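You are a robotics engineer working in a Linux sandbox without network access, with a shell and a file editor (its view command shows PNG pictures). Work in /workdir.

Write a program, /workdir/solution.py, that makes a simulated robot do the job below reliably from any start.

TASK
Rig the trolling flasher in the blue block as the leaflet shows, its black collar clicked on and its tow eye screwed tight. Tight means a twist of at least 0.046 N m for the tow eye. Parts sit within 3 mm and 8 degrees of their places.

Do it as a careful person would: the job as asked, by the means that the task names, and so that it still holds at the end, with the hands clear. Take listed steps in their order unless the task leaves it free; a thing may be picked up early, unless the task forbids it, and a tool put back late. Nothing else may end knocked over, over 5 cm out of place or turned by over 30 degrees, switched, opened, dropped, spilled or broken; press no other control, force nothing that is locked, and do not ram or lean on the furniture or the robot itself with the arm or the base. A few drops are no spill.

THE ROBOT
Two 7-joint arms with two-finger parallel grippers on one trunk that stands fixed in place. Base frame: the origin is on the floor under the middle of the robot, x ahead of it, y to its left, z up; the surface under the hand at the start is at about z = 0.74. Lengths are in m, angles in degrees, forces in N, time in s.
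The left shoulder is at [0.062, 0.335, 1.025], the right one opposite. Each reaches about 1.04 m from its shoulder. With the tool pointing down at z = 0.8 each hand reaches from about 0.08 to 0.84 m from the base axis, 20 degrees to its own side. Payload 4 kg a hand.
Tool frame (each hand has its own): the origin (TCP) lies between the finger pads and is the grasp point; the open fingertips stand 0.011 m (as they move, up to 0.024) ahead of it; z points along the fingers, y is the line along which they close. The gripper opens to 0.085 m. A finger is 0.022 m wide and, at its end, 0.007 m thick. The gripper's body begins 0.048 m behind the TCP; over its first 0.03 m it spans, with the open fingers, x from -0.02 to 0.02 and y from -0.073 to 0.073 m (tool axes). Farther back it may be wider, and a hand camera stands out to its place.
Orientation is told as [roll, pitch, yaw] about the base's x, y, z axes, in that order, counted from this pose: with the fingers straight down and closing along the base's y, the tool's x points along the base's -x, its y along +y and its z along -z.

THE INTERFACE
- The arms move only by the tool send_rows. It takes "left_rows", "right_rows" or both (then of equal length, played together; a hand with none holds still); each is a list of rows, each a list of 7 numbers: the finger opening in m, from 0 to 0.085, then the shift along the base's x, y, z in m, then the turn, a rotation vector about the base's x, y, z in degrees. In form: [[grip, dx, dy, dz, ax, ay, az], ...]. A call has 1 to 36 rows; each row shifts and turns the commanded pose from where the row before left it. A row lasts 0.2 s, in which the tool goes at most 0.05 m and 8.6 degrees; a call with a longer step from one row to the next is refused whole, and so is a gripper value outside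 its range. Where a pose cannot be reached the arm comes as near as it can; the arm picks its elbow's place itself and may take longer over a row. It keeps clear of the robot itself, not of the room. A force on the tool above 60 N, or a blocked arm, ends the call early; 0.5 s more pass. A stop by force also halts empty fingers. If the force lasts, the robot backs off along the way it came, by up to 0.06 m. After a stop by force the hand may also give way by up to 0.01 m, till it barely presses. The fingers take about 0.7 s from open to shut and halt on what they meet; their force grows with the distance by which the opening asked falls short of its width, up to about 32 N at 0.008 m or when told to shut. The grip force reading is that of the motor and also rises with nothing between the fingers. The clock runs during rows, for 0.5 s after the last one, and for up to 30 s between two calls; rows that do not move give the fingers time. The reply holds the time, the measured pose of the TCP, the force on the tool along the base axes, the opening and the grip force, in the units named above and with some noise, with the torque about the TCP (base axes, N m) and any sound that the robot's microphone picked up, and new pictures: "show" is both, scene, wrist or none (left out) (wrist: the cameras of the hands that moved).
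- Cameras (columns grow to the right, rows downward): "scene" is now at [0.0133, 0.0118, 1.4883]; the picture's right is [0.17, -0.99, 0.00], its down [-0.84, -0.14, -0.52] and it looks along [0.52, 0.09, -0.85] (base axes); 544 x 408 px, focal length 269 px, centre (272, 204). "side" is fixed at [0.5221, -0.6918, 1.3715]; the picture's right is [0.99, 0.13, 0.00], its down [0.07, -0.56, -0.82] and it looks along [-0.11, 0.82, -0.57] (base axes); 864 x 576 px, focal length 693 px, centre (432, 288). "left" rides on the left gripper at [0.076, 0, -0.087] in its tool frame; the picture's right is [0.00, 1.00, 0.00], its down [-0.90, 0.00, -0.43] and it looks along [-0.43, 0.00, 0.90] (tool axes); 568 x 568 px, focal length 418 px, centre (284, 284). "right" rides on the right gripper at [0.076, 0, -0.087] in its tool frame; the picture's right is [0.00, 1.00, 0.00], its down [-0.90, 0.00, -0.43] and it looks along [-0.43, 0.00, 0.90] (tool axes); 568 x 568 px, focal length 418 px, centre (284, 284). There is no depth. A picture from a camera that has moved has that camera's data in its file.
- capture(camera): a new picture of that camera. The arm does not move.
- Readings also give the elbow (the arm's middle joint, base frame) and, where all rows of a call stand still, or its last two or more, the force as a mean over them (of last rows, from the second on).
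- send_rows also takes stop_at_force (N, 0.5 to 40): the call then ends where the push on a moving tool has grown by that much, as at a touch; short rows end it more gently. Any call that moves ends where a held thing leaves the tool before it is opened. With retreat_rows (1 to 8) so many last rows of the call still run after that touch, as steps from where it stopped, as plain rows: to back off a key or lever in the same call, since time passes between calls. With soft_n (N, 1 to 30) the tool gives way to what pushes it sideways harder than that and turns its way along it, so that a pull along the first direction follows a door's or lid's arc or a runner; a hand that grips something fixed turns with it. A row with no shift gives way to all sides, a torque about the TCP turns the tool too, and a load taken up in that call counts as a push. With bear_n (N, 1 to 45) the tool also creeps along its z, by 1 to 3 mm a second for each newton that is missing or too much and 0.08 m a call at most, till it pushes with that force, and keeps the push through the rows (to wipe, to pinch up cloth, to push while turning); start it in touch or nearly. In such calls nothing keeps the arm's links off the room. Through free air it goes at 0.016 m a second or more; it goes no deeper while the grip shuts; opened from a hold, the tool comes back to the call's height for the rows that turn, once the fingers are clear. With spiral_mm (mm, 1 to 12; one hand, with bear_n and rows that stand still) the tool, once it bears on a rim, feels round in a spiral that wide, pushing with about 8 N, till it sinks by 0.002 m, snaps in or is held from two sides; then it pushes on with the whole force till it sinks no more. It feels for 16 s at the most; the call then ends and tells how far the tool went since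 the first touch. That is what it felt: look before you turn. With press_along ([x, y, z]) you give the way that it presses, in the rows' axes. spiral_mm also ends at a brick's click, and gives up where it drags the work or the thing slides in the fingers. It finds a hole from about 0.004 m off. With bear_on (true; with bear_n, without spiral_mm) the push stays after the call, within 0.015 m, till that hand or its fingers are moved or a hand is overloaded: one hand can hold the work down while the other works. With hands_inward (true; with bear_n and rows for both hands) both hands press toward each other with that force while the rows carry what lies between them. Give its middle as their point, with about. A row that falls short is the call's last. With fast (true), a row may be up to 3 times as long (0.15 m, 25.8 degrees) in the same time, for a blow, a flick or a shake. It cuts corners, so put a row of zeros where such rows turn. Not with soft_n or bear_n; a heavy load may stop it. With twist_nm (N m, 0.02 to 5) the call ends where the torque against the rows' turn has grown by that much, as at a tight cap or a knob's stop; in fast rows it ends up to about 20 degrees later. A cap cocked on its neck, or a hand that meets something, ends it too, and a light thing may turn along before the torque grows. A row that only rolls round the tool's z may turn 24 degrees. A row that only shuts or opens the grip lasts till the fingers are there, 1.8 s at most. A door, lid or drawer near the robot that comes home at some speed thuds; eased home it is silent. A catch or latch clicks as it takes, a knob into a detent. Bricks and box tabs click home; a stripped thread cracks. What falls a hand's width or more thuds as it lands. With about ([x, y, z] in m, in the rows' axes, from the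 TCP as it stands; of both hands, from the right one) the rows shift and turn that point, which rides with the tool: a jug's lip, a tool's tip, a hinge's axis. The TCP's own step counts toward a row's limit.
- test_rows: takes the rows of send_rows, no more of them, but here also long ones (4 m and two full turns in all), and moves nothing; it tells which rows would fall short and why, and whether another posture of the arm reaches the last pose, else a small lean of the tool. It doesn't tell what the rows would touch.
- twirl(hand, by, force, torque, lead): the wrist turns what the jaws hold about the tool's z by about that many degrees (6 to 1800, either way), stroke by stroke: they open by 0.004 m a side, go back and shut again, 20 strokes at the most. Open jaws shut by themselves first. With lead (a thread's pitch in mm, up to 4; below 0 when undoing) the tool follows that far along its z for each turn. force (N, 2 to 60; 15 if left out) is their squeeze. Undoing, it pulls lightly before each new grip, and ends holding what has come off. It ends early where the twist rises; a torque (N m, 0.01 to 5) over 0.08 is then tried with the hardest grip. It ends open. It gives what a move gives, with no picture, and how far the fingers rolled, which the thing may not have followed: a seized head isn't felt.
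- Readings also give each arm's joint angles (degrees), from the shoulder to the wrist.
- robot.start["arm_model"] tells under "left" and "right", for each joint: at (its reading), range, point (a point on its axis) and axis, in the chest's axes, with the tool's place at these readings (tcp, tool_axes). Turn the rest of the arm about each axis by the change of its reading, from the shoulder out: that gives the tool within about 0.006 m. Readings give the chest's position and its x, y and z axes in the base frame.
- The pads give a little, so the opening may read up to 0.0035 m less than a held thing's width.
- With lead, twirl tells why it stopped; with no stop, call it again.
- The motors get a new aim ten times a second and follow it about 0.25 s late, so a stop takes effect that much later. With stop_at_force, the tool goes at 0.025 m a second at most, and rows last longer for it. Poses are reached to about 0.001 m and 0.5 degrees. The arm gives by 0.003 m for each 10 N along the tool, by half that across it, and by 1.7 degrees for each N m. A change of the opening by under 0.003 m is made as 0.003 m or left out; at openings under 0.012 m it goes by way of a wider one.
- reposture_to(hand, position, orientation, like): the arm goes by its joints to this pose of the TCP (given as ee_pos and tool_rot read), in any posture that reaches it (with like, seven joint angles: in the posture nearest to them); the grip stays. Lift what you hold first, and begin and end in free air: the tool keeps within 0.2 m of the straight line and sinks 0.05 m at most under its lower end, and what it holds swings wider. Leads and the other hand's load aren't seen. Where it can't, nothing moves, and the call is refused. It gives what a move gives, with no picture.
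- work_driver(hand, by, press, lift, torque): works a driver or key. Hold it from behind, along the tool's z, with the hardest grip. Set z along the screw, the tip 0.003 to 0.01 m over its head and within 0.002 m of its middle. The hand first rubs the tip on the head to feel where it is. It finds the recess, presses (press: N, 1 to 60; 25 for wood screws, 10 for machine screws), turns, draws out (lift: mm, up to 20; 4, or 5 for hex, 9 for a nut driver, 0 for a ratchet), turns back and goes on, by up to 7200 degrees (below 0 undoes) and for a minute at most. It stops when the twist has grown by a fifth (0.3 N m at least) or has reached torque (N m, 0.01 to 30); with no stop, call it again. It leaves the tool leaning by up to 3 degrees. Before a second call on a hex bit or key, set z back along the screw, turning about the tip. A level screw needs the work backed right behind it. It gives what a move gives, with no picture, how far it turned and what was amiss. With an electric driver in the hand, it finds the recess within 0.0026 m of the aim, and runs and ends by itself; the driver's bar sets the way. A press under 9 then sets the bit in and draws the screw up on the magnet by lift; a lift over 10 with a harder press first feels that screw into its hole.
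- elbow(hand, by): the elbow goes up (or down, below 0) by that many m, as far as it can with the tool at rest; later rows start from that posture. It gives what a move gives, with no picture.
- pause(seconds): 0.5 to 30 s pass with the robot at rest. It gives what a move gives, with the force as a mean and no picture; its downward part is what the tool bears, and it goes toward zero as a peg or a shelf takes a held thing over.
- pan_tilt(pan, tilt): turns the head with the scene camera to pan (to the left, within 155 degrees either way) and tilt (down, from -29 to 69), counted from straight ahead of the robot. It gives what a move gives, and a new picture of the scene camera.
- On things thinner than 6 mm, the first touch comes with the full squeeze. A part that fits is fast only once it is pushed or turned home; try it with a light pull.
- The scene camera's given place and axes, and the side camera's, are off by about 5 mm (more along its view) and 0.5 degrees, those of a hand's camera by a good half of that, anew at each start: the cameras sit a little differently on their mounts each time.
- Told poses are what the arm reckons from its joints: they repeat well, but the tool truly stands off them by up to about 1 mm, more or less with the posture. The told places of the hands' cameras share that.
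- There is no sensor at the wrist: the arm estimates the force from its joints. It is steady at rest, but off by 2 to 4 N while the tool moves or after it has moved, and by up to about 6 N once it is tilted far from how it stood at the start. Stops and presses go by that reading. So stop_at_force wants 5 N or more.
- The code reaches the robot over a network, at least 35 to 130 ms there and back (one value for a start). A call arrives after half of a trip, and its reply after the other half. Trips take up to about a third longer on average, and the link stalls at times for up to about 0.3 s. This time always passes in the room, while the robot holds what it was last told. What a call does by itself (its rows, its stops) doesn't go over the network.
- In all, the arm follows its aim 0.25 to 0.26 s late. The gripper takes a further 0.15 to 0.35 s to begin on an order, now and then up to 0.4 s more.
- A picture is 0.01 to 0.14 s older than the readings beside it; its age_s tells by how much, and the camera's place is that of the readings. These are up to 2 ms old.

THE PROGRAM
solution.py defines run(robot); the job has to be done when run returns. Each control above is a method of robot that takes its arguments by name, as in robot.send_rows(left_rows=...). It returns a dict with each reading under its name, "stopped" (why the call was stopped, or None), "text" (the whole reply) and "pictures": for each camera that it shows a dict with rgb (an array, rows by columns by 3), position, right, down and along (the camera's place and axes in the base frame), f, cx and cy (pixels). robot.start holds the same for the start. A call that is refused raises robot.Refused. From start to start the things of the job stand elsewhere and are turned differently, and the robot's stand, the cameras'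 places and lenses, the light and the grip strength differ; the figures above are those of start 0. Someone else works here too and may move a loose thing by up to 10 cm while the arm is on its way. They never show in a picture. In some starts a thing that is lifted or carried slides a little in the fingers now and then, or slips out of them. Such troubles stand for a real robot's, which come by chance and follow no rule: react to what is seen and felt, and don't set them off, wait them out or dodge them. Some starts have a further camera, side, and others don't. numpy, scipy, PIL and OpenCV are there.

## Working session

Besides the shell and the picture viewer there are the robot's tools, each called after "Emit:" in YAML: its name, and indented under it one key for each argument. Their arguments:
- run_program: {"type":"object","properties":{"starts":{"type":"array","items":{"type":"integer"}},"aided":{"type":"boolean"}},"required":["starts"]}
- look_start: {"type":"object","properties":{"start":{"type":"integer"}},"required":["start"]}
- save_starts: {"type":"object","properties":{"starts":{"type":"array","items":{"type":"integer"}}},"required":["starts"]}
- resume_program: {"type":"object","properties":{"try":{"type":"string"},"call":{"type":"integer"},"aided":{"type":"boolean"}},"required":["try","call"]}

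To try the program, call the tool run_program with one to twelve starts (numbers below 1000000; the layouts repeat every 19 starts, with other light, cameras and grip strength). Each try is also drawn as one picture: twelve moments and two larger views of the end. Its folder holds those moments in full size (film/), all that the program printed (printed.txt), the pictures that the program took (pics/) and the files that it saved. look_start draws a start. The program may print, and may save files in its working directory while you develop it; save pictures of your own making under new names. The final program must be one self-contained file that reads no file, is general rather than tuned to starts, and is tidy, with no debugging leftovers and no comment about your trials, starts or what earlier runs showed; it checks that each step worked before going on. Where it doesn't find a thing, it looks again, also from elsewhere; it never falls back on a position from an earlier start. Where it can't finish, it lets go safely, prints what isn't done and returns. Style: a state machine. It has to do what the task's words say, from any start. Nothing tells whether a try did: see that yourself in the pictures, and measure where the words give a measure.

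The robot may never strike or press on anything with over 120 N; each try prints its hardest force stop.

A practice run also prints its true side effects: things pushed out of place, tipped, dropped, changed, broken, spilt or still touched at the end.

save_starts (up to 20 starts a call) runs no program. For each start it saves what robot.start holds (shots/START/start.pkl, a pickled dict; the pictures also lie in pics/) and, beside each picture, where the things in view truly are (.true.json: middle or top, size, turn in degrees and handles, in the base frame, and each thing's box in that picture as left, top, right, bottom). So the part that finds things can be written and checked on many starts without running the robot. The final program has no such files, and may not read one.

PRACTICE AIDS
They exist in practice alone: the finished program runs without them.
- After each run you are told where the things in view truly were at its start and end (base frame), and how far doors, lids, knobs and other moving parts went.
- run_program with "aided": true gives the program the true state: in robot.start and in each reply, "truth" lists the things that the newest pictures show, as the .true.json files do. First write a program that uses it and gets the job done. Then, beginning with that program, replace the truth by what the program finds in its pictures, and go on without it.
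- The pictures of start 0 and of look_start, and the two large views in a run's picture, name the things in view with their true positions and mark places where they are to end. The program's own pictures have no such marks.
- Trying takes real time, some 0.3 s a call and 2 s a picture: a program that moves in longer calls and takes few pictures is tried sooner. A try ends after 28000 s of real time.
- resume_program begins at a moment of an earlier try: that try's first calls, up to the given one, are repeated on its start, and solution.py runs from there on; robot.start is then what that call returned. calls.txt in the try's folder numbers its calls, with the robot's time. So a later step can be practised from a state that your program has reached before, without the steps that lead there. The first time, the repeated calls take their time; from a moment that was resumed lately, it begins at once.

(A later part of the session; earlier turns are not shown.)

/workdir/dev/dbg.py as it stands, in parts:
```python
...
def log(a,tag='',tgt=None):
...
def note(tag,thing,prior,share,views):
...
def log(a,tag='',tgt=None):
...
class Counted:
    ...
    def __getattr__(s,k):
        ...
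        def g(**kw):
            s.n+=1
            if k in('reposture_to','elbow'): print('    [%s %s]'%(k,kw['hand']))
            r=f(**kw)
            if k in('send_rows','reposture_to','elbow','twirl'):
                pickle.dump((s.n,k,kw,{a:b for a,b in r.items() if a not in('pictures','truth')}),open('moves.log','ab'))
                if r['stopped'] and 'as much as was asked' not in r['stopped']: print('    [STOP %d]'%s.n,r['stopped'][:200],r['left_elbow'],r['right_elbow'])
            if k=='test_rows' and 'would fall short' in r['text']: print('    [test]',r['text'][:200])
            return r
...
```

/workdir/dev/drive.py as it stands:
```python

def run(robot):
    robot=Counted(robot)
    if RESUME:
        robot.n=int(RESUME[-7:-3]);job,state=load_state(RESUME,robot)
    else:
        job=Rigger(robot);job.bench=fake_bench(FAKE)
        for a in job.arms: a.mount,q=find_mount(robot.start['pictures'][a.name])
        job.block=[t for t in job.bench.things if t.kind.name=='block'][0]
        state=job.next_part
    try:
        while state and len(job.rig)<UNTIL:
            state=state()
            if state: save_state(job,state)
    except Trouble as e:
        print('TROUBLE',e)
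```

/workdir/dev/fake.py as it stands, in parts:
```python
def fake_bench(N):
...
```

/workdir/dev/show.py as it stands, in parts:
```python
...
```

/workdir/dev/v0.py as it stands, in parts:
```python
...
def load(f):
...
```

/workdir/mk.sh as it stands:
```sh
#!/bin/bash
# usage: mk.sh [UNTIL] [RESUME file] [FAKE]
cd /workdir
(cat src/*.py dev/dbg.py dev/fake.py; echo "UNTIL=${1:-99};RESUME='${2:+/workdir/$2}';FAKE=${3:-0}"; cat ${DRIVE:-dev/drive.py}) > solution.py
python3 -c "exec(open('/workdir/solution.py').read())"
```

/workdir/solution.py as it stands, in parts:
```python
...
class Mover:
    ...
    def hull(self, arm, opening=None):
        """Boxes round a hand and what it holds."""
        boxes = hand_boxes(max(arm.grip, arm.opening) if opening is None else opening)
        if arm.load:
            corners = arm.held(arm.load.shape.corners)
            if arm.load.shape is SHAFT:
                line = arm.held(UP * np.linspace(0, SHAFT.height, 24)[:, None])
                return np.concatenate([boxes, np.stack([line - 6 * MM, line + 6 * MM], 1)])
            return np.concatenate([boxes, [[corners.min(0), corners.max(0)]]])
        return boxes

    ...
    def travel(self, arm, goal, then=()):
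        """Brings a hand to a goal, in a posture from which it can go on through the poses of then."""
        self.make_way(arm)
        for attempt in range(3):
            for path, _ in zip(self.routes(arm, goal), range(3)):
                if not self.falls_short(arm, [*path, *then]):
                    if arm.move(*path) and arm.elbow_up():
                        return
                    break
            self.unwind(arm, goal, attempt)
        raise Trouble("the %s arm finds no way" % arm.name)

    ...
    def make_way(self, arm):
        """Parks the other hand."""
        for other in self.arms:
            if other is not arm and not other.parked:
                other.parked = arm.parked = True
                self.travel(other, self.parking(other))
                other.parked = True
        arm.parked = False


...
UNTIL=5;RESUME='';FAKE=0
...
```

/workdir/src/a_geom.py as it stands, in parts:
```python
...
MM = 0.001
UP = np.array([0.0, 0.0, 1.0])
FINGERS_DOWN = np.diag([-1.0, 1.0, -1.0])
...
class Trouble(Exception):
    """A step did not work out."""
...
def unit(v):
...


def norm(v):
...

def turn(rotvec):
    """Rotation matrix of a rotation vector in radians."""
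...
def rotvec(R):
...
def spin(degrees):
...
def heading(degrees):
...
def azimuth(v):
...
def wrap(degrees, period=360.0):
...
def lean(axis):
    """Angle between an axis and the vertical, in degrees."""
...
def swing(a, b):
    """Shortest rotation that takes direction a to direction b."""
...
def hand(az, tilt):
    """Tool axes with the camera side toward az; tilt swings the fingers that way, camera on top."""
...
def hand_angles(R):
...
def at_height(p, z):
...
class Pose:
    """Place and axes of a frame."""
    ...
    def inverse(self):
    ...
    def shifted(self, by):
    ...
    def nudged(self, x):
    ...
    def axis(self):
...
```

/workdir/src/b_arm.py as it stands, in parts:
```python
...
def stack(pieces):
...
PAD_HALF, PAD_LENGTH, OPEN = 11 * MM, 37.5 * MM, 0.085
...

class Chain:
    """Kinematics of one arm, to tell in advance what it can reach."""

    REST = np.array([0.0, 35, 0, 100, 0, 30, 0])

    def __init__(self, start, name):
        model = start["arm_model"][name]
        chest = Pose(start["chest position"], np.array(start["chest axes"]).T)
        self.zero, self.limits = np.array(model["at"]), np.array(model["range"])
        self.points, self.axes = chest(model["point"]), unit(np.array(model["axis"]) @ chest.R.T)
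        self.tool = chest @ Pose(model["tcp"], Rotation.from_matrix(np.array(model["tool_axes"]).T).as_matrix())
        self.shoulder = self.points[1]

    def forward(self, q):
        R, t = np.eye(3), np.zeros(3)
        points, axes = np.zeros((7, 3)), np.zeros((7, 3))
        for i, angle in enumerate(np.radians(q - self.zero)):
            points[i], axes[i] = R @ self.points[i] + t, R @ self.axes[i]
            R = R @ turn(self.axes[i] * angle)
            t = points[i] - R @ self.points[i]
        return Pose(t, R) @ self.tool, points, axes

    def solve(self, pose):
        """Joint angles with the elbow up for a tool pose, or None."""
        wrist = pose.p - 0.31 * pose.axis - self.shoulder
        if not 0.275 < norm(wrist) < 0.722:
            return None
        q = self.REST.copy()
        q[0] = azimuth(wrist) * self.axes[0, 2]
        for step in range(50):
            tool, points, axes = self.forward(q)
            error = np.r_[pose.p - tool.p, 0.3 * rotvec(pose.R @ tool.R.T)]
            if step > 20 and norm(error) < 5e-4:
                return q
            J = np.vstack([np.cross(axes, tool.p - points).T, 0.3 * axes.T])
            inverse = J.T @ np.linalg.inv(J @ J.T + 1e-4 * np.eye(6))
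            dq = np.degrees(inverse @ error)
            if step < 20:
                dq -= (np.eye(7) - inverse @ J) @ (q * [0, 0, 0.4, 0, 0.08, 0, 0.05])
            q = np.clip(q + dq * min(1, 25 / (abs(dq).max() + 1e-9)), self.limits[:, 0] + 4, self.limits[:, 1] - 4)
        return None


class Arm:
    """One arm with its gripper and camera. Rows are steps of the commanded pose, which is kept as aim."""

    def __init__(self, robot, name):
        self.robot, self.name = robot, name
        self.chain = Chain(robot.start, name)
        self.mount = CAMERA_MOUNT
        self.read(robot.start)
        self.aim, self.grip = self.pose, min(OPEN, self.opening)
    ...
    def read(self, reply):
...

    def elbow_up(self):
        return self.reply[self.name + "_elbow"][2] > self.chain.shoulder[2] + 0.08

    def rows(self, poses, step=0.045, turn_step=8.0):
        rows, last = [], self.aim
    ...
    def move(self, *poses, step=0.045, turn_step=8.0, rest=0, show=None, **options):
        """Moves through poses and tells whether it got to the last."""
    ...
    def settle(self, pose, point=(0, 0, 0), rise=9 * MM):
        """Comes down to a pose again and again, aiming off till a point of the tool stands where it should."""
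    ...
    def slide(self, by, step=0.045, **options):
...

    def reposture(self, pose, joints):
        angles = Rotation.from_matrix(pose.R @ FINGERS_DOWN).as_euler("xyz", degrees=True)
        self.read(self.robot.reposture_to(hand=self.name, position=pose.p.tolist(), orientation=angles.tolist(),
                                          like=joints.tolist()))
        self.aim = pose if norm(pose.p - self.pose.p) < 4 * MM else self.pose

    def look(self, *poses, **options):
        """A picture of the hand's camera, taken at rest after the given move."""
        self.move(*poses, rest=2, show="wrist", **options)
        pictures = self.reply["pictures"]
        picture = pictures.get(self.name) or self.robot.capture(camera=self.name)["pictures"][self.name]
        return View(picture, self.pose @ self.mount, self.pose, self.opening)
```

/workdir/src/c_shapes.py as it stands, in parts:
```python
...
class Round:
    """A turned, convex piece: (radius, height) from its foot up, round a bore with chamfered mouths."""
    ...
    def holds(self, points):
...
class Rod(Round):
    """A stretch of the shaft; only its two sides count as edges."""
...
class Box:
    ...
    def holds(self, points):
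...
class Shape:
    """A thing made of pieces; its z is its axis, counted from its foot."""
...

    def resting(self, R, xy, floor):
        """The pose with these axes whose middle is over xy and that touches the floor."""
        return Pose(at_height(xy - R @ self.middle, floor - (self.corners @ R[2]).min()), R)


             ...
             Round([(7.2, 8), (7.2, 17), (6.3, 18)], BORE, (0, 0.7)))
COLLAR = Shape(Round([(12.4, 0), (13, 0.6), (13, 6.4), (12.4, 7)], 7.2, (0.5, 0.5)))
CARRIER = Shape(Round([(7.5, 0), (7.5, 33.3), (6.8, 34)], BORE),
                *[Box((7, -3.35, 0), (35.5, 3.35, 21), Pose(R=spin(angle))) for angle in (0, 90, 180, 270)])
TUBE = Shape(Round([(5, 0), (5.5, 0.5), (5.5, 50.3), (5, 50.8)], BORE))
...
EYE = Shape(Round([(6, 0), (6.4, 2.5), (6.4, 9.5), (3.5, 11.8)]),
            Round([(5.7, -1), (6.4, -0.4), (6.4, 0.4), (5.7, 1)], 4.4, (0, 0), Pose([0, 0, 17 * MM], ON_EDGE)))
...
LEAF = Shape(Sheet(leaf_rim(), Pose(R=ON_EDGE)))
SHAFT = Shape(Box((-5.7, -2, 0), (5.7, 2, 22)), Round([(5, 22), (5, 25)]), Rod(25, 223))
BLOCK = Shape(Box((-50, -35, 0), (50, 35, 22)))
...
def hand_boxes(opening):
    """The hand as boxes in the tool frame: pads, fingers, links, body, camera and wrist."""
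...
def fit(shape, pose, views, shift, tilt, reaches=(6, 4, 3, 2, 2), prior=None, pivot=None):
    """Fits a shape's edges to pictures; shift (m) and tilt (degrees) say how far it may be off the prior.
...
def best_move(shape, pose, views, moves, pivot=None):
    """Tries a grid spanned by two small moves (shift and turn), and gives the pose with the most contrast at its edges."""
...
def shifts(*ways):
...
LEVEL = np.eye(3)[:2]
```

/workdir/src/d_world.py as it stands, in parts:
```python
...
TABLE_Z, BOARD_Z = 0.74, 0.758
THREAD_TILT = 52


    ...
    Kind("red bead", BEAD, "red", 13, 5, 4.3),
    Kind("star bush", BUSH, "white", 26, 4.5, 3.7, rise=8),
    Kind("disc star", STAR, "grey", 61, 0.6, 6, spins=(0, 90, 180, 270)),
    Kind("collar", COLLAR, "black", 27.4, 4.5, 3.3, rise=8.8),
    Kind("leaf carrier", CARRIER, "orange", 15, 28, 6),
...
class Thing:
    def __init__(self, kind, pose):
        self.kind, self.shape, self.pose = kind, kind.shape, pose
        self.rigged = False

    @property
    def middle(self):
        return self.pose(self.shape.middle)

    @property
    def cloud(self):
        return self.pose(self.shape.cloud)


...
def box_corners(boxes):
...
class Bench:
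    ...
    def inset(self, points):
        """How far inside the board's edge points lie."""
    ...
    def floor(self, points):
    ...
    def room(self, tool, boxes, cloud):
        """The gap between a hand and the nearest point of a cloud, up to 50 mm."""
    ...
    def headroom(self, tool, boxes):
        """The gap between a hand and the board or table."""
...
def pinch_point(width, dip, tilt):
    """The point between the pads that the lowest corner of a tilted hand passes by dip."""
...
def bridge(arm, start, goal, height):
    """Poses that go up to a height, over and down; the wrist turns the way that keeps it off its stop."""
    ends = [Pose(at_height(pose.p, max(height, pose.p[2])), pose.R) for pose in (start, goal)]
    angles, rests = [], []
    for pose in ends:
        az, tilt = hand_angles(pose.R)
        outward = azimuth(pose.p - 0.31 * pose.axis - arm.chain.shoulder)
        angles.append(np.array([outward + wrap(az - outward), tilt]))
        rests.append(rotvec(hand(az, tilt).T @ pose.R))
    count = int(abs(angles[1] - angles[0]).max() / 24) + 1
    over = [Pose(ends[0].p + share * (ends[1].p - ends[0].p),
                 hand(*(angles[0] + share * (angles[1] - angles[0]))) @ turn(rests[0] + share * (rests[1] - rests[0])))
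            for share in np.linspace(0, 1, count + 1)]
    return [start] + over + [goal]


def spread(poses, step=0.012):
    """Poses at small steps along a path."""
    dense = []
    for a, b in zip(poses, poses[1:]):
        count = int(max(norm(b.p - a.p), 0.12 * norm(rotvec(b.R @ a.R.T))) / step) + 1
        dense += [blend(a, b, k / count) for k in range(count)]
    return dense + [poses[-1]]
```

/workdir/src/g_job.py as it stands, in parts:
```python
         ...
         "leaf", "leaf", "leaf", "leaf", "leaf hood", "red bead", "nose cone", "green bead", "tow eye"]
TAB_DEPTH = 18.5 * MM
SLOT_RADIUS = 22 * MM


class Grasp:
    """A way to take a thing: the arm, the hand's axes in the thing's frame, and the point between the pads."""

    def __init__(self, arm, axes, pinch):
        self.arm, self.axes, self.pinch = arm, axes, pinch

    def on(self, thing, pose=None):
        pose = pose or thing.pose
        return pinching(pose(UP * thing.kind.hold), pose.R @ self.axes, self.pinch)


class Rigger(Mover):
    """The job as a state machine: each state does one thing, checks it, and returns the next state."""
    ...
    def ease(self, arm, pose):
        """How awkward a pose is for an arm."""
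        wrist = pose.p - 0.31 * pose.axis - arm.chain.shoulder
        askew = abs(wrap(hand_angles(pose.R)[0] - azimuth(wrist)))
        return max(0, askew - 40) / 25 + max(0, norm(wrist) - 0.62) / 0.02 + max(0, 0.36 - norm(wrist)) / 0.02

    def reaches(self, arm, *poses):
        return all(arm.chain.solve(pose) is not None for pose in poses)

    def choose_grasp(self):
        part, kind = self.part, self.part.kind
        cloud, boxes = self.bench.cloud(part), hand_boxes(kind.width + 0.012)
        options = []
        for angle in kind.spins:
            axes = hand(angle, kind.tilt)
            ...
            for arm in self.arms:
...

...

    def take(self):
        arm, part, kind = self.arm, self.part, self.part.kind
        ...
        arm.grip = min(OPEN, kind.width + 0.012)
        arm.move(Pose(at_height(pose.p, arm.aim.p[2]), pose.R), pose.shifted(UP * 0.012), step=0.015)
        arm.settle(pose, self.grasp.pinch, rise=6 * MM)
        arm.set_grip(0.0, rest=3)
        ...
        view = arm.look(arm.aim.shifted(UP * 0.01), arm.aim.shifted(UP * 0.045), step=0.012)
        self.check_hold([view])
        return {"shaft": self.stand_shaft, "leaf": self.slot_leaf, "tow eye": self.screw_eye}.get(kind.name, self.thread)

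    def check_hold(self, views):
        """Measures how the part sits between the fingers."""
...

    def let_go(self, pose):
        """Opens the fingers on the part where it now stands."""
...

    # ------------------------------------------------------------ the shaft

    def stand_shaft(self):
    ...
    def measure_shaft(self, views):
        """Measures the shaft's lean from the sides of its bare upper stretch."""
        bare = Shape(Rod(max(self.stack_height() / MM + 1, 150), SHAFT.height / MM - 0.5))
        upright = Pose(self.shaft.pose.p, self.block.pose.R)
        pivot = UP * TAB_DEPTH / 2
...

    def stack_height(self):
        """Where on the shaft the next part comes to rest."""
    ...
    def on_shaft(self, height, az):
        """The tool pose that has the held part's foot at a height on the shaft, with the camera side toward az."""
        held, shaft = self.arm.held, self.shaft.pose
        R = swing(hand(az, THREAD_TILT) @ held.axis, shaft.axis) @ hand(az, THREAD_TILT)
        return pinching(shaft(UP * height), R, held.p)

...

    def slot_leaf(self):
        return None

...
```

```bash
cd /workdir
cat > /tmp/a.py <<'E'
exec(open('/workdir/dev/env.py').read())
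st=pickle.load(open('/workdir/shots/0/start.pkl','rb'))
f=open('/workdir/runs/011_start0/moves.log','rb');L=[]
while 1:
    try:L.append(pickle.load(f))
    except EOFError:break
C={n:Chain(st,n) for n in('left','right')}
prev=st;data=[]
for n,k,kw,r in L:
    if k=='send_rows' and not r['stopped']:
        h='left' if 'left_rows' in kw else 'right'
        data.append((n,h,np.array(prev[h+'_joint angles']),np.array(kw[h+'_rows']),np.array(r[h+'_joint angles']),np.array(r[h+'_elbow'])))
    prev=r
pickle.dump(data,open('/tmp/kin.pkl','wb'))
def sim(c,q,rows,W=np.ones(7)):
    q=q.copy();aim=c.forward(q)[0]
    for row in rows:
        for s in range(2):
            aim=aim.nudged(np.r_[row[1:4],np.radians(row[4:])]/2)
            for i in range(2):
                tool,points,axes=c.forward(q)
                e=np.r_[aim.p-tool.p,0.3*rotvec(aim.R@tool.R.T)]
                J=np.vstack([np.cross(axes,tool.p-points).T,0.3*axes.T])*W
                q+=np.degrees(W*(J.T@np.linalg.solve(J@J.T+1e-5*np.eye(6),e)))
    return q
for n,h,q0,rows,q1,el in data:
    if abs(q1-q0).max()>6 or len(rows)>12:
        q=sim(C[h],q0,rows);print(n,h[0],len(rows),np.round(q0).astype(int),np.round(q1).astype(int),np.round(q-q1).astype(int),np.round(el,2),np.round(C[h].forward(q1)[1][3]-el,2))
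E
python3 /tmp/a.py
```

```text
2 r 29 [ 44  17   0  79   0  84 137] [  0   0  38 100  -4  71  23] [4 0 4 0 0 0 0] [ 0.06 -0.34  1.45] [-0.  0. -0.]
4 l 36 [  26   20   60   88  -17   82 -145] [ 42  29  -1  73  20 102  40] [ 1  0  2  0 -1  0  1] [0.22 0.2  1.39] [-0.  0. -0.]
5 l 6 [ 42  29  -1  73  20 102  40] [45 43 -1 93 24 70 30] [-1  0 -1  0  0  0  0] [0.27 0.13 1.33] [ 0. -0. -0.]
7 l 4 [45 43 -1 93 24 70 31] [41 48  0 85 26 71 35] [0 0 0 0 0 0 0] [0.3  0.13 1.3 ] [-0.  0. -0.]
8 l 4 [41 48  0 85 26 71 35] [46 48  2 94 29 62 24] [0 0 0 0 0 0 0] [0.28 0.11 1.31] [-0.  0. -0.]
16 l 15 [46 45  2 92 28 66 27] [-31  63 -50 102 -29  32 117] [0 0 0 0 1 0 0] [0.37 0.53 1.22] [-0. -0. -0.]
24 l 6 [-31  66 -50 102 -27  30 118] [-38  65 -49 101 -24  37 119] [ 0  0  0  0 -1  0  1] [0.36 0.57 1.21] [-0.  0. -0.]
26 l 22 [-38  65 -49 101 -24  37 119] [-85   3 -49  97  -2  72  22] [-4  0 -4  0  0  0  0] [0.05 0.35 1.44] [0. 0. 0.]
28 r 25 [  0   0  38 100  -4  71  23] [  61   52   -8   94  117   33 -136] [-1  0 -1  0  1  0  0] [ 0.23 -0.04  1.28] [ 0.  0. -0.]
30 r 4 [  61   52   -8   94  117   32 -136] [  66   56   -7   87  108   34 -130] [0 0 0 0 0 0 0] [ 0.2  -0.01  1.26] [-0.  0. -0.]
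31 r 4 [  66   56   -7   87  108   34 -130] [  64   58   -8   90  116   35 -138] [1 0 1 0 0 0 0] [ 0.22 -0.01  1.25] [ 0. -0.  0.]
37 r 6 [  64   59   -8   90  118   36 -140] [  65   54   -6   91  111   33 -133] [ 0  0 -1  0  0  0  0] [ 0.21 -0.02  1.27] [0. 0. 0.]
39 r 11 [  65   54   -6   91  111   33 -133] [  51   15   -7  118   94   23 -111] [ 1  0  1  0 -1  0  0] [ 0.13 -0.25  1.43] [-0.  0. -0.]
41 r 4 [  51   15   -7  118   94   23 -111] [  32   12  -11  123  116   13 -122] [ 5  0  6  0  2 -1 -3] [ 0.14 -0.29  1.44] [0. 0. 0.]
42 r 4 [  32   12  -11  123  116   13 -122] [  41   18   -9  115   99   17 -108] [ 1  0  1  0 -3  0  3] [ 0.16 -0.25  1.43] [ 0. -0. -0.]
44 r 13 [  40   19  -10  116  104   18 -114] [  38   21  -13  117  113   20 -123] [0 0 0 0 0 0 0] [ 0.18 -0.24  1.42] [ 0. -0. -0.]
46 r 34 [  38   21  -13  117  113   21 -123] [  32   48  -22  123  148   48 -153] [-1  0 -1  0 -1  1  1] [ 0.33 -0.17  1.31] [-0.  0. -0.]
50 r 6 [  30   48  -24  123  146   48 -152] [  32   45  -26  133  146   56 -156] [0 0 0 0 0 0 0] [ 0.31 -0.18  1.32] [-0.  0.  0.]
52 r 21 [  32   45  -26  133  146   56 -156] [ 11  -1  48 100  -4  72  23] [1 0 1 0 0 0 0] [ 0.06 -0.34  1.45] [ 0. -0. -0.]
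54 l 22 [-85   3 -49  97  -2  72  22] [-13  72 -58  83   4  30  80] [ 0  0 -1  0  2  0 -1] [0.45 0.43 1.16] [ 0.  0. -0.]
56 l 4 [-13  72 -58  83   4  30  80] [-10  76 -57  68   5  39  81] [0 0 0 0 0 0 0] [0.46 0.41 1.13] [-0.  0.  0.]
64 l 11 [-11  74 -58  74   5  36  80] [-48  43 -72 107  -8  28  70] [ 0  0  0  0  0 -1  0] [0.24 0.55 1.34] [ 0. -0. -0.]
66 l 5 [-48  43 -72 107  -8  27  70] [-54  38 -82 122 -12  17  68] [ 0  0  0  0 -1  0  0] [0.2  0.54 1.36] [-0. -0.  0.]
67 l 4 [-54  38 -82 122 -12  17  68] [-42  41 -72 111 -10  21  66] [ 0  0  0  0 -1  0  0] [0.25 0.52 1.35] [ 0. -0.  0.]
72 l 13 [-42  42 -72 111 -10  19  66] [-40  44 -70 113  -9  16  67] [0 0 0 0 0 0 0] [0.27 0.52 1.33] [ 0. -0. -0.]
74 l 31 [-40  44 -70 113  -9  16  67] [-34  63 -59 119   1  -3  74] [ 0  0  0  0 -1  0  2] [0.37 0.54 1.22] [ 0.  0. -0.]
78 l 6 [-34  63 -59 119   1  -3  74] [-44  63 -62 123   4   2  76] [ 0  0  0  0 -1  0  1] [0.32 0.6  1.22] [-0. -0. -0.]
80 l 19 [-44  63 -62 123   4   2  76] [-147   -9  -96   97  -15   74   38] [-2  2 -4  0  2 -1 -3] [0.11 0.28 1.44] [-0.  0. -0.]
82 r 28 [ 11  -1  48 100  -4  72  23] [  97   66   56   90   57  -19 -107] [-27 -12 -51  -1  66  38 -36] [0.02 0.05 1.19] [ 0.  0. -0.]
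84 r 4 [  97   66   56   90   57  -19 -107] [  96   66   46   84   61   -7 -110] [ 0  0  1  0  1 -1 -2] [0.02 0.05 1.19] [-0. -0.  0.]
85 r 4 [  96   66   46   84   61   -7 -110] [  98   71   54   86   54  -15 -109] [ 0  0  0  0 -1  0  1] [0.01 0.07 1.16] [0. 0. 0.]
89 r 6 [  99   73   56   86   52  -17 -108] [  97   66   52   86   60  -13 -110] [0 0 0 0 0 0 0] [0.02 0.05 1.19] [ 0. -0.  0.]
91 r 13 [  97   66   52   86   60  -13 -110] [  71   15   18  119   93   16 -112] [-1  0 -1  0 -1  0  1] [ 0.1  -0.23  1.43] [ 0.  0. -0.]
93 r 4 [  71   15   18  119   93   16 -112] [  43   12    2  124  122   10 -129] [ 8  0  9  0  7 -2 -7] [ 0.12 -0.28  1.44] [ 0. -0. -0.]
94 r 4 [  43   12    2  124  122   10 -129] [  55   17   10  115   97   10 -109] [ 1  0  2  0  3 -1 -3] [ 0.14 -0.23  1.43] [ 0. -0.  0.]
95 r 6 [  55   17   10  115   97   10 -109] [  52   18    6  115  106   11 -118] [1 0 1 0 0 0 0] [ 0.15 -0.23  1.42] [0. 0. 0.]
97 r 13 [  54   18    9  115  107   10 -119] [  48   20    2  117  118   14 -130] [0 0 1 0 0 0 0] [ 0.16 -0.23  1.42] [-0.  0.  0.]
99 r 29 [  48   20    2  117  118   14 -130] [  32   42  -21  123  145   42 -152] [ 3 -1  5  0  2 -2 -4] [ 0.3  -0.19  1.34] [ 0. -0. -0.]
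103 r 6 [  29   43  -25  122  144   44 -149] [  30   40  -27  133  144   50 -154] [0 0 0 0 0 0 0] [ 0.29 -0.2   1.35] [-0.  0.  0.]
105 r 21 [  30   40  -27  133  144   50 -154] [ 9  0 47 99 -4 72 24] [-1  0 -1  0  0  0  0] [ 0.07 -0.34  1.45] [-0.  0. -0.]
111 l 8 [-37  33 -10  76 -39  98 121] [-37  53  -9  91 -38  72 143] [0 0 0 0 0 0 0] [0.32 0.54 1.28] [ 0.  0. -0.]
113 l 4 [-37  53  -9  91 -38  72 143] [-34  58 -10  79 -38  75 138] [0 0 1 0 0 0 0] [0.36 0.53 1.25] [ 0.  0. -0.]
123 l 7 [-60  76 -68  83  17  64  96] [-59  57 -79  68   5  86  85] [0 0 0 0 0 0 0] [0.23 0.64 1.26] [-0. -0.  0.]
126 l 15 [-59  57 -79  68   5  86  85] [-61 -38 -83 130 -52  14  10] [-173   67 -183    3   65   -5  -64] [-0.08  0.1   1.35] [-0.  0. -0.]
128 l 5 [-61 -38 -83 130 -52  14  10] [ -64  -36 -102  117    6   18  -57] [  2 -17  19   0 -58  11  54] [-0.06  0.11  1.36] [ 0. -0. -0.]
129 l 5 [ -64  -36 -102  117    6   18  -57] [ -82  -32 -109  117    8    7  -50] [ 0  0  0  0  1  0 -1] [0.01 0.1  1.38] [0. 0. 0.]
134 l 28 [ -84  -36 -112  120    6    3  -51] [ -94  -54 -124  126    2  -18  -60] [-1  1 -1  0 -2  0  3] [ 0.07 -0.01  1.27] [ 0. -0. -0.]
138 l 6 [ -94  -54 -124  126    1  -18  -60] [ -90  -46 -132  132  -34  -20  -26] [  7  -7  12   0  32   4 -35] [0.04 0.02 1.31] [ 0.  0. -0.]
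```

```bash
cd /workdir && python3 - <<'E'
s=open('/workdir/src/b_arm.py').read()
i=s.index('class Chain:');j=s.index('class Arm:')
s=s[:i]+'''class Chain:
    """Kinematics of one arm, to tell in advance what it can reach and where its elbow will go."""

    def __init__(self, start, name):
        model = start["arm_model"][name]
        chest = Pose(start["chest position"], np.array(start["chest axes"]).T)
        self.zero, self.limits = np.array(model["at"]), np.array(model["range"])
        self.points, self.axes = chest(model["point"]), unit(np.array(model["axis"]) @ chest.R.T)
        self.tool = chest @ Pose(model["tcp"], Rotation.from_matrix(np.array(model["tool_axes"]).T).as_matrix())
        self.shoulder = self.points[1]

    def forward(self, q):
        """The tool's pose, and a point and the axis of each joint."""
        R, t = np.eye(3), np.zeros(3)
        points, axes = np.zeros((7, 3)), np.zeros((7, 3))
        for i, angle in enumerate(np.radians(q - self.zero)):
            points[i], axes[i] = R @ self.points[i] + t, R @ self.axes[i]
            R = R @ turn(self.axes[i] * angle)
            t = points[i] - R @ self.points[i]
        return Pose(t, R) @ self.tool, points, axes

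    def wrist(self, pose):
        """The wrist's place for a tool pose, from the shoulder."""
        return pose.p - 0.31 * pose.axis - self.shoulder

    def solve(self, q, pose, rounds, free=1.0):
        """The joint angles nearest to q that give a pose, or None."""
        for _ in range(rounds):
            tool, points, axes = self.forward(q)
            error = np.r_[pose.p - tool.p, 0.3 * rotvec(pose.R @ tool.R.T)]
            if norm(error) < 4e-4:
                return q
            J = np.vstack([np.cross(axes, tool.p - points).T, 0.3 * axes.T]) * free
            dq = np.degrees(J.T @ np.linalg.solve(J @ J.T + 2e-5 * np.eye(6), error))
            q = q + dq * min(1, 30 / abs(dq).max())
        return None

    def within(self, q):
        return np.all((q > self.limits[:, 0] + 4) & (q < self.limits[:, 1] - 3))

    def postures(self, pose):
        """Joint angles for a pose, those with the elbow highest first."""
        wrist = self.wrist(pose)
        for swivel in (0, 20, -20, 45, -45) if 0.265 < norm(wrist) < 0.728 else ():
            seed = np.array([azimuth(wrist) * self.axes[0, 2] + 0.7 * swivel, 35, swivel, 100, 0, 30, 0])
            q = self.solve(seed, pose, 25, np.arange(7) != 2)
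            if q is not None:
                flipped = self.solve(q * [1, 1, 1, 1, 1, -1, 1] + [0, 0, 0, 0, 180, 0, 180], pose, 6)
                found = [wrap(each) for each in (q, flipped) if each is not None]
                yield from sorted(filter(self.within, found), key=lambda each: abs(each[[4, 6]]).max())

    def follow(self, q, poses):
        """The joint angles along a path of small steps; None if it meets a stop or whips the arm round."""
        track = []
        for pose in poses:
            last, q = q, self.solve(q, pose, 6)
            if q is None or not self.within(q) or (track and abs(q - last).max() > 13):
                return None
            track.append(q)
        return track


'''+s[j:]
s=s.replace('''    def elbow_up(self):
        return self.reply[self.name + "_elbow"][2] > self.chain.shoulder[2] + 0.08

''','')
open('/workdir/src/b_arm.py','w').write(s)

s=open('/workdir/src/c_shapes.py').read()
s=s.replace("COLLAR = Shape(Round([(12.4, 0), (13, 0.6), (13, 6.4), (12.4, 7)], 7.2, (0.5, 0.5)))","COLLAR = Shape(Round([(12.4, 0), (13, 0.6), (13, 6.9), (12.4, 7.5)], 7.5, (0.5, 0.5)))")
s=s.replace("""                *[Box((7, -3.35, 0), (35.5, 3.35, 21), Pose(R=spin(angle))) for angle in (0, 90, 180, 270)])""",
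"""                *[Box((7, -3.35, 0), (35.5, 3.35, 21), Pose(R=spin(angle))) for angle in (0, 90, 180, 270)])""")
open('/workdir/src/c_shapes.py','w').write(s)

s=open('/workdir/src/d_world.py').read()
s=s.replace('"black", 27.4, 4.5, 3.3, rise=8.8','"black", 26, 4.2, 3.2, rise=8.2').replace('"white", 26, 4.5, 3.7, rise=8)','"white", 26, 4.5, 3.7, rise=8.2)')
s=s.replace("outward = azimuth(pose.p - 0.31 * pose.axis - arm.chain.shoulder)","outward = azimuth(arm.chain.wrist(pose))")
s=s.replace('''def spread(poses, step=0.012):''','''def spread(poses, step=0.015):''').replace("0.12 * norm(rotvec","0.15 * norm(rotvec")
open('/workdir/src/d_world.py','w').write(s)
E
cat > src/e_motion.py <<'E'


# ---------------------------------------------------------------- moving about

class Mover:
    """Takes the hands from place to place, clear of the things on the bench and of the walls round it."""

    def __init__(self, robot):
        self.robot = robot
        self.arms = [Arm(robot, "right"), Arm(robot, "left")]
        self.bench = None

    def hull(self, arm):
        """Boxes round a hand and what it holds."""
        boxes = hand_boxes(arm.opening if arm.load else max(arm.grip, arm.opening))
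        if arm.load and arm.load.shape is SHAFT:
            line = arm.held(UP * np.linspace(0, SHAFT.height, 24)[:, None])
            return np.concatenate([boxes, np.stack([line - 6 * MM, line + 6 * MM], 1)])
        if arm.load:
            corners = arm.held(arm.load.shape.corners)
            return np.concatenate([boxes, [[corners.min(0), corners.max(0)]]])
        return boxes

    def roomy(self, arm, track):
        """Whether elbow, wrist and hand keep off the bench, the walls and the robot's mast along a joint path."""
        if track is None:
            return False
        here = arm.chain.forward(arm.joints)
        wall = self.bench.board.p[:2] + WALLS
        leeway = np.maximum(wall, np.max([*here[1][3:, :2], here[0].p[:2]], axis=0) + 0.002)
        for q in track[::-2]:
            tool, points, _ = arm.chain.forward(q)
            elbow = points[3]
            if elbow[2] < arm.chain.shoulder[2] + 0.07 or norm(elbow[:2]) < 0.17 or q[1] < -12:
                return False
            if np.any(np.array([*points[3:], tool.p])[:, :2] > leeway):
                return False
        return True

    def postures(self, arm, poses):
        """Postures at the first of some poses, from which the arm can go through the others."""
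        path = spread(poses)
        return (q for q in arm.chain.postures(poses[0]) if self.roomy(arm, arm.chain.follow(q, path)))

    def reaches(self, arm, *poses):
        return next(self.postures(arm, poses), None) is not None

    def clear(self, arm, poses, margin):
        boxes, cloud = self.hull(arm), self.bench.cloud(arm.load)
        return all(min(self.bench.room(pose, boxes, cloud), self.bench.headroom(pose, boxes)) > margin for pose in poses)

    def falls_short(self, arm, poses):
        rows = arm.rows(poses, step=1.0, turn_step=90.0)
        return any("fall short" in key for key in self.robot.test_rows(**{arm.name + "_rows": rows[:36]}))

    def route(self, arm, goal, then):
        """The lowest path of rows to a goal that touches nothing, or None."""
        start, tried = arm.aim, 0
        lowest = max(start.p[2], goal.p[2])
        margin = min(0.02, 0.003 + norm(goal.p - start.p) / 5)
        for height in np.arange(lowest, max(lowest, 1.15) + 0.01, 0.04):
            path = bridge(arm, start, goal, height)
            if tried < 3 and self.clear(arm, spread(path[1:-1]), margin):
                tried += 1
                track = arm.chain.follow(arm.joints, spread([*path, *then]))
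                if self.roomy(arm, track) and not self.falls_short(arm, [*path[1:], *then]):
                    return path[1:]
        return None

    def travel(self, arm, goal, then=()):
        """Brings a hand to a goal, in a posture from which it can go on through the poses of then."""
        self.make_way(arm)
        for attempt in range(4):
            path = self.route(arm, goal, then)
            if path and arm.move(*path):
                return
            if attempt == 3 or not self.swing_over(arm, goal, then, attempt):
                break
        raise Trouble("the %s arm finds no way" % arm.name)

    def overhead(self, arm, pose, extra=0.0):
        """A pose lifted over everything, and drawn toward the shoulder till it is within reach."""
        drop = pose.p[2] - pose(box_corners(self.hull(arm)))[:, 2].min()
        top = max([BOARD_Z + 0.1] + [thing.cloud[:, 2].max() for thing in self.bench.things if thing is not arm.load])
        pose = Pose(at_height(pose.p, max(top + drop + 0.055 + extra, pose.p[2])), pose.R)
        while norm(arm.chain.wrist(pose)) > 0.71:
            pose = pose.shifted(-0.01 * unit(arm.chain.wrist(pose) * [1, 1, 0]))
        return pose

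    def swing_over(self, arm, goal, then, attempt):
        """Rises, and goes by the joints into a posture over the goal from which the rest can be done."""
        risen = self.overhead(arm, arm.aim)
        if norm(risen.p - arm.aim.p) > 0.005:
            arm.move(*(self.route(arm, risen, ()) or [Pose(at_height(arm.aim.p, risen.p[2]), risen.R)]))
        high = self.overhead(arm, goal, 0.02 * attempt)
        options = list(self.postures(arm, [high, Pose(at_height(goal.p, max(goal.p[2], high.p[2] - 0.06)), goal.R), goal, *then]))
        options.sort(key=lambda q: abs(q - arm.joints).max() + 2 * abs(q[2]))
        home = self.parking(arm)
        for via in [None, *list(arm.chain.postures(home))[:1]]:
            for q in options:
                stops = [(high, q)] if via is None else [(home, via), (high, q)]
                track = np.concatenate([np.linspace(a, b, 16) for a, (_, b) in zip([arm.joints, via], stops)])
                if self.roomy(arm, list(track)) and self.clear(arm, [arm.chain.forward(each)[0] for each in track], 0.015):
                    if all(arm.reposture(*stop) for stop in stops):
                        return True
        return False

    def parking(self, arm):
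        side = np.sign(arm.chain.shoulder[1])
        y = min(0.43 * side, self.bench.board.p[1] + WALLS[1] - 0.07)
        return Pose([0.50, y, 1.07], hand(10 * side, 12))

    def make_way(self, arm):
        """Parks the other hand."""
        for other in self.arms:
            if other is not arm and not other.parked:
                other.parked = arm.parked = True
                self.travel(other, self.parking(other))
                other.parked = True
        arm.parked = False
E
python3 - <<'E'
s=open('/workdir/src/d_world.py').read()
s=s.replace("THREAD_TILT = 52\n","WALLS = np.array([0.42, 0.555])  # how far behind and left of the board's middle the arms may go\nTHREAD_TILT = 52\n")
open('/workdir/src/d_world.py','w').write(s)
s=open('/workdir/src/b_arm.py').read()
i=s.index('    def reposture(');j=s.index('    def look(')
s=s[:i]+'''    def reposture(self, pose, joints):
        angles = Rotation.from_matrix(pose.R @ FINGERS_DOWN).as_euler("xyz", degrees=True)
        try:
            self.read(self.robot.reposture_to(hand=self.name, position=pose.p.tolist(), orientation=angles.tolist(),
                                              like=joints.tolist()))
        except self.robot.Refused:
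            return False
        self.aim = pose if norm(pose.p - self.pose.p) < 4 * MM else self.pose
        return True

'''+s[j:]
open('/workdir/src/b_arm.py','w').write(s)

s=open('/workdir/src/g_job.py').read()
s=s.replace('''        wrist = pose.p - 0.31 * pose.axis - arm.chain.shoulder
''','''        wrist = arm.chain.wrist(pose)
''')
s=s.replace('''    def reaches(self, arm, *poses):
        return all(arm.chain.solve(pose) is not None for pose in poses)

''','')
s=s.replace('''        return max(0, askew - 40) / 25 + max(0, norm(wrist) - 0.62) / 0.02 + max(0, 0.36 - norm(wrist)) / 0.02
''','''        across = -np.sign(arm.chain.shoulder[1]) * (pose.p[1] - self.bench.board.p[1])
        return (max(0, askew - 40) / 25 + max(0, norm(wrist) - 0.62) / 0.02 + max(0, 0.36 - norm(wrist)) / 0.02
                + max(0, across - 0.1) / 0.05)
''')
i=s.index('    def choose_grasp');j=s.index('    def take(')
s=s[:i]+'''    def rigging_grasps(self):
        """Ways to hold the part from which it can go straight to its place."""
        part, kind = self.part, self.part.kind
        for angle in kind.spins:
            axes = hand(angle, kind.tilt)
            tilt = hand_angles(part.pose.R @ axes)[1] if kind.shape is SHAFT else kind.tilt
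            yield 0, axes, pinch_point(kind.width, kind.dip, tilt)

    def righting_grasps(self):
        """Ways to hold a part that lies; those cost least that let the hand turn it furthest."""
        part, kind = self.part, self.part.kind
        hold = part.pose(UP * kind.hold)
        dip = min(hold[2] - self.bench.floor(hold) - 0.7 * MM, 9 * MM)
        toward = azimuth(-part.pose.axis)
        for az in toward + (np.array([0, 180]) if lean(part.pose.axis) < 150 else np.arange(0, 360, 30)):
            for tilt in (56, 48, 36, 18, 0, -18, -30, -38):
                axes = part.pose.R.T @ hand(az, tilt)
                yield min(max(0, beyond_tilt(axes) - 8) / 4, 12), axes, pinch_point(kind.width, dip, tilt)

    def choose_grasp(self):
        part, kind = self.part, self.part.kind
        cloud, boxes = self.bench.cloud(part), hand_boxes(kind.width + 0.012)
        options = []
        for cost, axes, pinch in self.rigging_grasps() if part.ready else self.righting_grasps():
            pose = Grasp(None, axes, pinch).on(part)
            gap = min(self.bench.room(pose.shifted(UP * z), boxes, cloud) for z in (0, 0.015, 0.03, 0.05, 0.08))
            if gap > 1.5 * MM and self.bench.headroom(pose, boxes) > -0.5 * MM:
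                cost += max(0, 0.014 - gap) / 0.002
                options += [(cost + self.ease(arm, pose) + (arm is not self.arm), Grasp(arm, axes, pinch)) for arm in self.arms]
        for _, grasp in sorted(options, key=lambda option: option[0])[:24]:
            pose = grasp.on(part)
            if self.reaches(grasp.arm, pose.shifted(UP * 0.08), pose) and self.can_rig(grasp.arm):
                return grasp
        raise Trouble("no way to take the %s" % kind.name)

    def can_rig(self, arm):
        """The tow eye needs an arm that reaches the shaft's tip from straight above."""
        if self.part.shape is not EYE or not self.part.ready:
            return True
        return norm(arm.chain.wrist(Pose(self.shaft.pose(UP * (SHAFT.height + 0.05)), hand(0, 0)))) < 0.705

    def approach(self):
        """Goes over the part and measures it closely."""
        part, kind = self.part, self.part.kind
        self.grasp = self.choose_grasp()
        self.arm = arm = self.grasp.arm
        pose = self.grasp.on(part)
        arm.grip = OPEN
        above = max(0.02, part.cloud[:, 2].max() - part.pose(UP * kind.hold)[2] + 0.012)
        for rise in above + np.arange(0, 0.12, 0.015):
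            looks = [pose.shifted(UP * (rise + z) + side * pose.R[:, 1]) for z, side in ((0.03, 0.028), (0.01, -0.02))]
            if self.clear(arm, [*looks, pose.shifted(UP * (rise + 0.01))], 0.005):
                break
        self.travel(arm, looks[0], [looks[1], pose])
        views = [arm.look(), arm.look(looks[1])]
        prior = part.pose
        found = best_move(part.shape, prior, views, shifts(*LEVEL * 0.006))
        tilt = [1, 3, 1] if kind.shape is SHAFT else [1, 1, 4]
        part.pose, share = fit(part.shape, found, views, [0.003, 0.003, 0.001], tilt, pivot=UP * kind.hold)
        note("located", part, prior, share, views)
        return self.take

'''+s[j:]
s=s.replace('''        arm.move(Pose(at_height(pose.p, arm.aim.p[2]), pose.R), pose.shifted(UP * 0.012), step=0.015)
''','''        arm.move(Pose(at_height(pose.p, arm.aim.p[2]), pose.R), rest=2)
        arm.move(pose.shifted(UP * 0.012), step=0.012)
''')
s=s.replace('''        self.check_hold([view])
        return {''','''        self.check_hold([view])
        if not part.ready:
            return self.set_down
        return {''')
s=s.replace('''    # ------------------------------------------------------------ the shaft
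''','''    def free_spots(self):
        """Bare places on the board, with the distance to the nearest thing."""
        grid = np.mgrid[-1:1.01:0.1, -1:1.01:0.05].reshape(2, -1).T * (self.bench.half - 0.035)
        spots, cloud = self.bench.board(np.c_[grid, np.zeros(len(grid))]), self.bench.cloud(self.part)
        gaps = np.array([norm(cloud[:, :2] - spot[:2]).min() for spot in spots]) - self.part.shape.radius
        return [(spot, gap) for spot, gap in zip(spots, gaps) if gap > 0.02]

    def set_down(self):
        """Puts a part on a bare spot: upright if the hand can turn it so, else on its side with its top toward the arm."""
        arm, part = self.arm, self.part
        boxes, cloud = hand_boxes(part.kind.width + 0.011), self.bench.cloud(part)
        natural = hand_angles(arm.held.R.T)[1]
        upright = beyond_tilt(arm.held.R.T) < 22
        tilts = natural - np.sign(natural) * np.arange(0, 23, 3) if upright else wrap(natural + np.array([90, -90]))
        landings = []
        for tilt in tilts if upright else tilts[[abs(tilts - 10).argmin()]]:
            R = hand(0, np.clip(tilt, *TILT_RANGE))
            rest = part.shape.resting(R @ arm.held.R, np.zeros(3), 0.0)
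            pose = rest @ arm.held.inverse()
            gap = max(0.0, -pose(box_corners(boxes))[:, 2].min())
            landings.append((gap / MM + lean(rest.axis) / 15, pose.shifted(UP * (gap + 0.3 * MM))))
        landing = min(landings, key=lambda option: option[0])[1]
        options = []
        for spot, gap in self.free_spots():
            outward = azimuth(spot - arm.chain.shoulder)
            turns = [0, 45, -45] if upright else [-azimuth(-(landing @ arm.held).axis) + each for each in (0, 30, -30)]
            for az in outward + np.array(turns):
                pose = Pose(at_height(spot, BOARD_Z), spin(az)) @ landing
                cost = self.ease(arm, pose) + max(0, 0.06 - gap) / 0.01 + abs(spot[1] - self.bench.board.p[1]) / 0.1
                options.append((cost + max(0, 0.06 - self.bench.inset(spot)) / 0.02, pose))
        for _, pose in sorted(options, key=lambda option: option[0])[:80]:
            if min(self.bench.room(pose.shifted(UP * z), boxes, cloud) for z in (0, 0.03, 0.06)) > 0.012:
                if self.reaches(arm, pose.shifted(UP * 0.08), pose):
                    break
        else:
            raise Trouble("no room to set the %s down" % part.kind.name)
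        self.travel(arm, pose.shifted(UP * 0.03), [pose])
        arm.move(pose.shifted(UP * 0.008), step=0.01)
        arm.slide(-UP * 0.012, step=0.001, stop_at_force=6)
        log(arm, "set down", pose)
        landed = arm.pose @ arm.held
        axes = swing(landed.axis, UP) @ landed.R if upright else landed.R
        self.let_go(part.shape.resting(axes, landed(part.shape.middle), BOARD_Z))
        arm.slide(UP * (part.shape.height + 0.02), step=0.012)
        return self.approach

    # ------------------------------------------------------------ the shaft
''')
s=s.replace('''        bare = Shape(Rod(max(self.stack_height() / MM + 1, 150), SHAFT.height / MM - 0.5))
''','''        height, last = self.stack_height(), self.rig[-1]
        pieces = [Rod(max(height / MM + 1, 150), SHAFT.height / MM - 0.5)]
        if SHAFT.height - height < 0.04:
            pieces += last.shape.raised(height - last.kind.rise)
        bare = Shape(*pieces)
''')
s=s.replace('''        R = swing(hand(az, THREAD_TILT) @ held.axis, shaft.axis) @ hand(az, THREAD_TILT)
''','''        R = hand(az, self.part.kind.tilt)
        R = swing(R @ held.axis, shaft.axis) @ R if self.part.shape is not EYE else swing(UP, shaft.axis) @ R
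''')
i=s.index('    def slot_leaf')
s=s[:i]+'''    # ------------------------------------------------------------ the leaves

    def rigged(self, shape):
        return [thing for thing in self.rig if thing.shape is shape]

    def leaf_seat(self, slot):
        return self.rigged(CARRIER)[0].pose @ Pose(R=spin(90 * slot)) @ Pose(LEAF_SEAT)

    def measure_rotor(self, views):
        carrier = self.rigged(CARRIER)[0]
        prior = carrier.pose
        carrier.pose, share = fit(CARRIER, prior, views, [0.002, 0.002, 0.0005], [1, 1, 5], pivot=UP * 0.021)
        note("rotor", carrier, prior, share, views)
        for leaf in self.rigged(LEAF):
            leaf.pose = self.leaf_seat(leaf.slot)

    def slot_leaf(self):
        arm, part = self.arm, self.part
        empty = sorted(set(range(4)) - {leaf.slot for leaf in self.rigged(LEAF)})
        goals = {slot: self.leaf_seat(slot) @ arm.held.inverse() for slot in empty}
        for slot in sorted(empty, key=lambda slot: self.ease(arm, goals[slot])):
            if self.reaches(arm, goals[slot].shifted(UP * 0.05), goals[slot]):
                break
        else:
            raise Trouble("no slot within reach")
        goal = goals[slot]
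        outward = self.leaf_seat(slot).R[:, 0]
        self.travel(arm, goal.shifted(UP * 0.035 + outward * 0.03), [goal.shifted(UP * 0.03), goal])
        views = [arm.look(), arm.look(goal.shifted(UP * 0.028))]
        self.measure_rotor(views)
        goal = self.leaf_seat(slot) @ arm.held.inverse()
        up = self.leaf_seat(slot).axis
        arm.settle(goal.shifted(up * 0.022), arm.held.p, rise=6 * MM)
        log(arm, "settled", goal)
        note("over", Thing(part.kind, arm.pose @ arm.held), None, 0, [arm.look()])
        arm.slide(-up * 0.026, step=0.0012, stop_at_force=6)
        log(arm, "in", goal)
        part.slot = slot
        self.let_go(self.leaf_seat(slot))
        arm.slide(UP * 0.025, step=0.008)
        view = arm.look(arm.aim.shifted(outward * 0.03 + np.cross(UP, outward) * 0.03), step=0.015)
        found, share = fit(LEAF, part.pose, [view], 0.001, 3)
        note("rigged", Thing(part.kind, found), part.pose, share, [view])
        part.rigged = True
        self.rig.append(part)
        return self.next_part

    # ------------------------------------------------------------ the tow eye

    def screw_eye(self):
        arm, part = self.arm, self.part
        top = SHAFT.height
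        az = azimuth(self.shaft.pose.p - arm.chain.shoulder)
        over = self.on_shaft(top + 0.015, az)
        looks = [over.shifted(-0.01 * heading(az) + way * heading(az + 90)) for way in (0.04, -0.04)]
        self.travel(arm, looks[0], [looks[1], self.on_shaft(top - 0.012, az)])
        views = [arm.look(), arm.look(looks[1])]
        self.measure_shaft(views)
        self.check_hold(views)
        arm.move(self.on_shaft(top + 0.014, az), step=0.02)
        arm.settle(self.on_shaft(top + 0.004, az), arm.held.p)
        log(arm, "settled", self.on_shaft(top, az))
        arm.slide(-self.shaft.pose.axis * 0.014, step=0.001, stop_at_force=6)
        log(arm, "on tip", self.on_shaft(top, az))
        note("ontip", Thing(part.kind, arm.pose @ arm.held), None, 0, [arm.look()])
        return self.tighten

    def tighten(self):
        return None
'''
s=s.replace("SLOT_RADIUS = 22 * MM\n","LEAF_SEAT = np.array([22, 0, 3]) * MM\n")
s=s.replace('''class Grasp:''','''def beyond_tilt(axes):
    """By how many degrees a hand with these axes would be tilted too far to work near the board."""
    tilt = hand_angles(axes)[1]
    return max(0.0, TILT_RANGE[0] - tilt, tilt - TILT_RANGE[1])


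class Grasp:''')
s=s.replace("TAB_DEPTH =","TILT_RANGE = (-38, 58)\nTAB_DEPTH =")
open('/workdir/src/g_job.py','w').write(s)

s=open('/workdir/src/d_world.py').read()
s=s.replace('''    @property
    def cloud(self):''','''    @property
    def ready(self):
        """Whether it can be rigged from how it lies."""
        return self.shape is SHAFT or lean(self.pose.axis) < 42

    @property
    def cloud(self):''').replace("        self.rigged = False\n","        self.rigged, self.slot = False, None\n")
open('/workdir/src/d_world.py','w').write(s)
s=open('/workdir/src/c_shapes.py').read()
s=s.replace('''    def resting(self''','''    def raised(self, height):
        """Its pieces, moved up along its axis."""
        pieces = [copy.copy(piece) for piece in self.pieces]
        for piece in pieces:
            piece.place = piece.place.shifted(UP * height)
        return pieces

    def resting(self''')
open('/workdir/src/c_shapes.py','w').write(s)
E
cat > /tmp/a.py <<'E'
exec(open('/workdir/dev/env.py').read());exec(open('/workdir/dev/fake.py').read())
import time
class Rb: pass
for N in (0,):
    r=Rb();r.start=pickle.load(open('/workdir/shots/%d/start.pkl'%N,'rb'))
    j=Rigger(r);j.bench=fake_bench(N);j.shaft=[t for t in j.bench.things if t.shape is SHAFT][0]
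    for a in j.arms: print(np.round(list(a.chain.postures(j.parking(a)))[:2]))
    for t in j.bench.things:
        if t.shape is BLOCK: continue
        j.part=t;t0=time.time()
        try: g=j.choose_grasp();print(t.kind.name,t.ready,g.arm.name,np.round(hand_angles(g.on(t).R)),round(time.time()-t0,2))
        except Trouble as e: print(e)
E
python3 /tmp/a.py; ./mk.sh 18
```

```text
[[-13.  11.   0.  91.  -1.  66.   4.]
 [  3.  11.  20.  92.  -6.  66.   8.]]
[[-13.  11.   0.  91.  -1.  66.   4.]
 [  3.  11.  20.  92.  -6.  66.   8.]]
keel weight True right [49. 52.] 0.14
no way to take the green bead
star bush True left [-62.  52.] 0.11
disc star True left [90. 52.] 0.02
no way to take the red bead
leaf carrier True right [71. 52.] 0.1
core tube True left [-15.  52.] 0.17
leaf True right [  0. -12.] 0.01
leaf True right [  0. -12.] 0.01
leaf True right [  0. -12.] 0.01
leaf True right [  0. -12.] 0.01
leaf hood True right [100.  52.] 0.13
red bead True left [ 3. 52.] 0.18
nose cone True left [-75.  52.] 0.13
green bead True left [-92.  52.] 0.16
shaft True left [-90. -32.] 0.03
collar True left [-75.  52.] 0.1
tow eye False right [-25. -18.] 0.12
```

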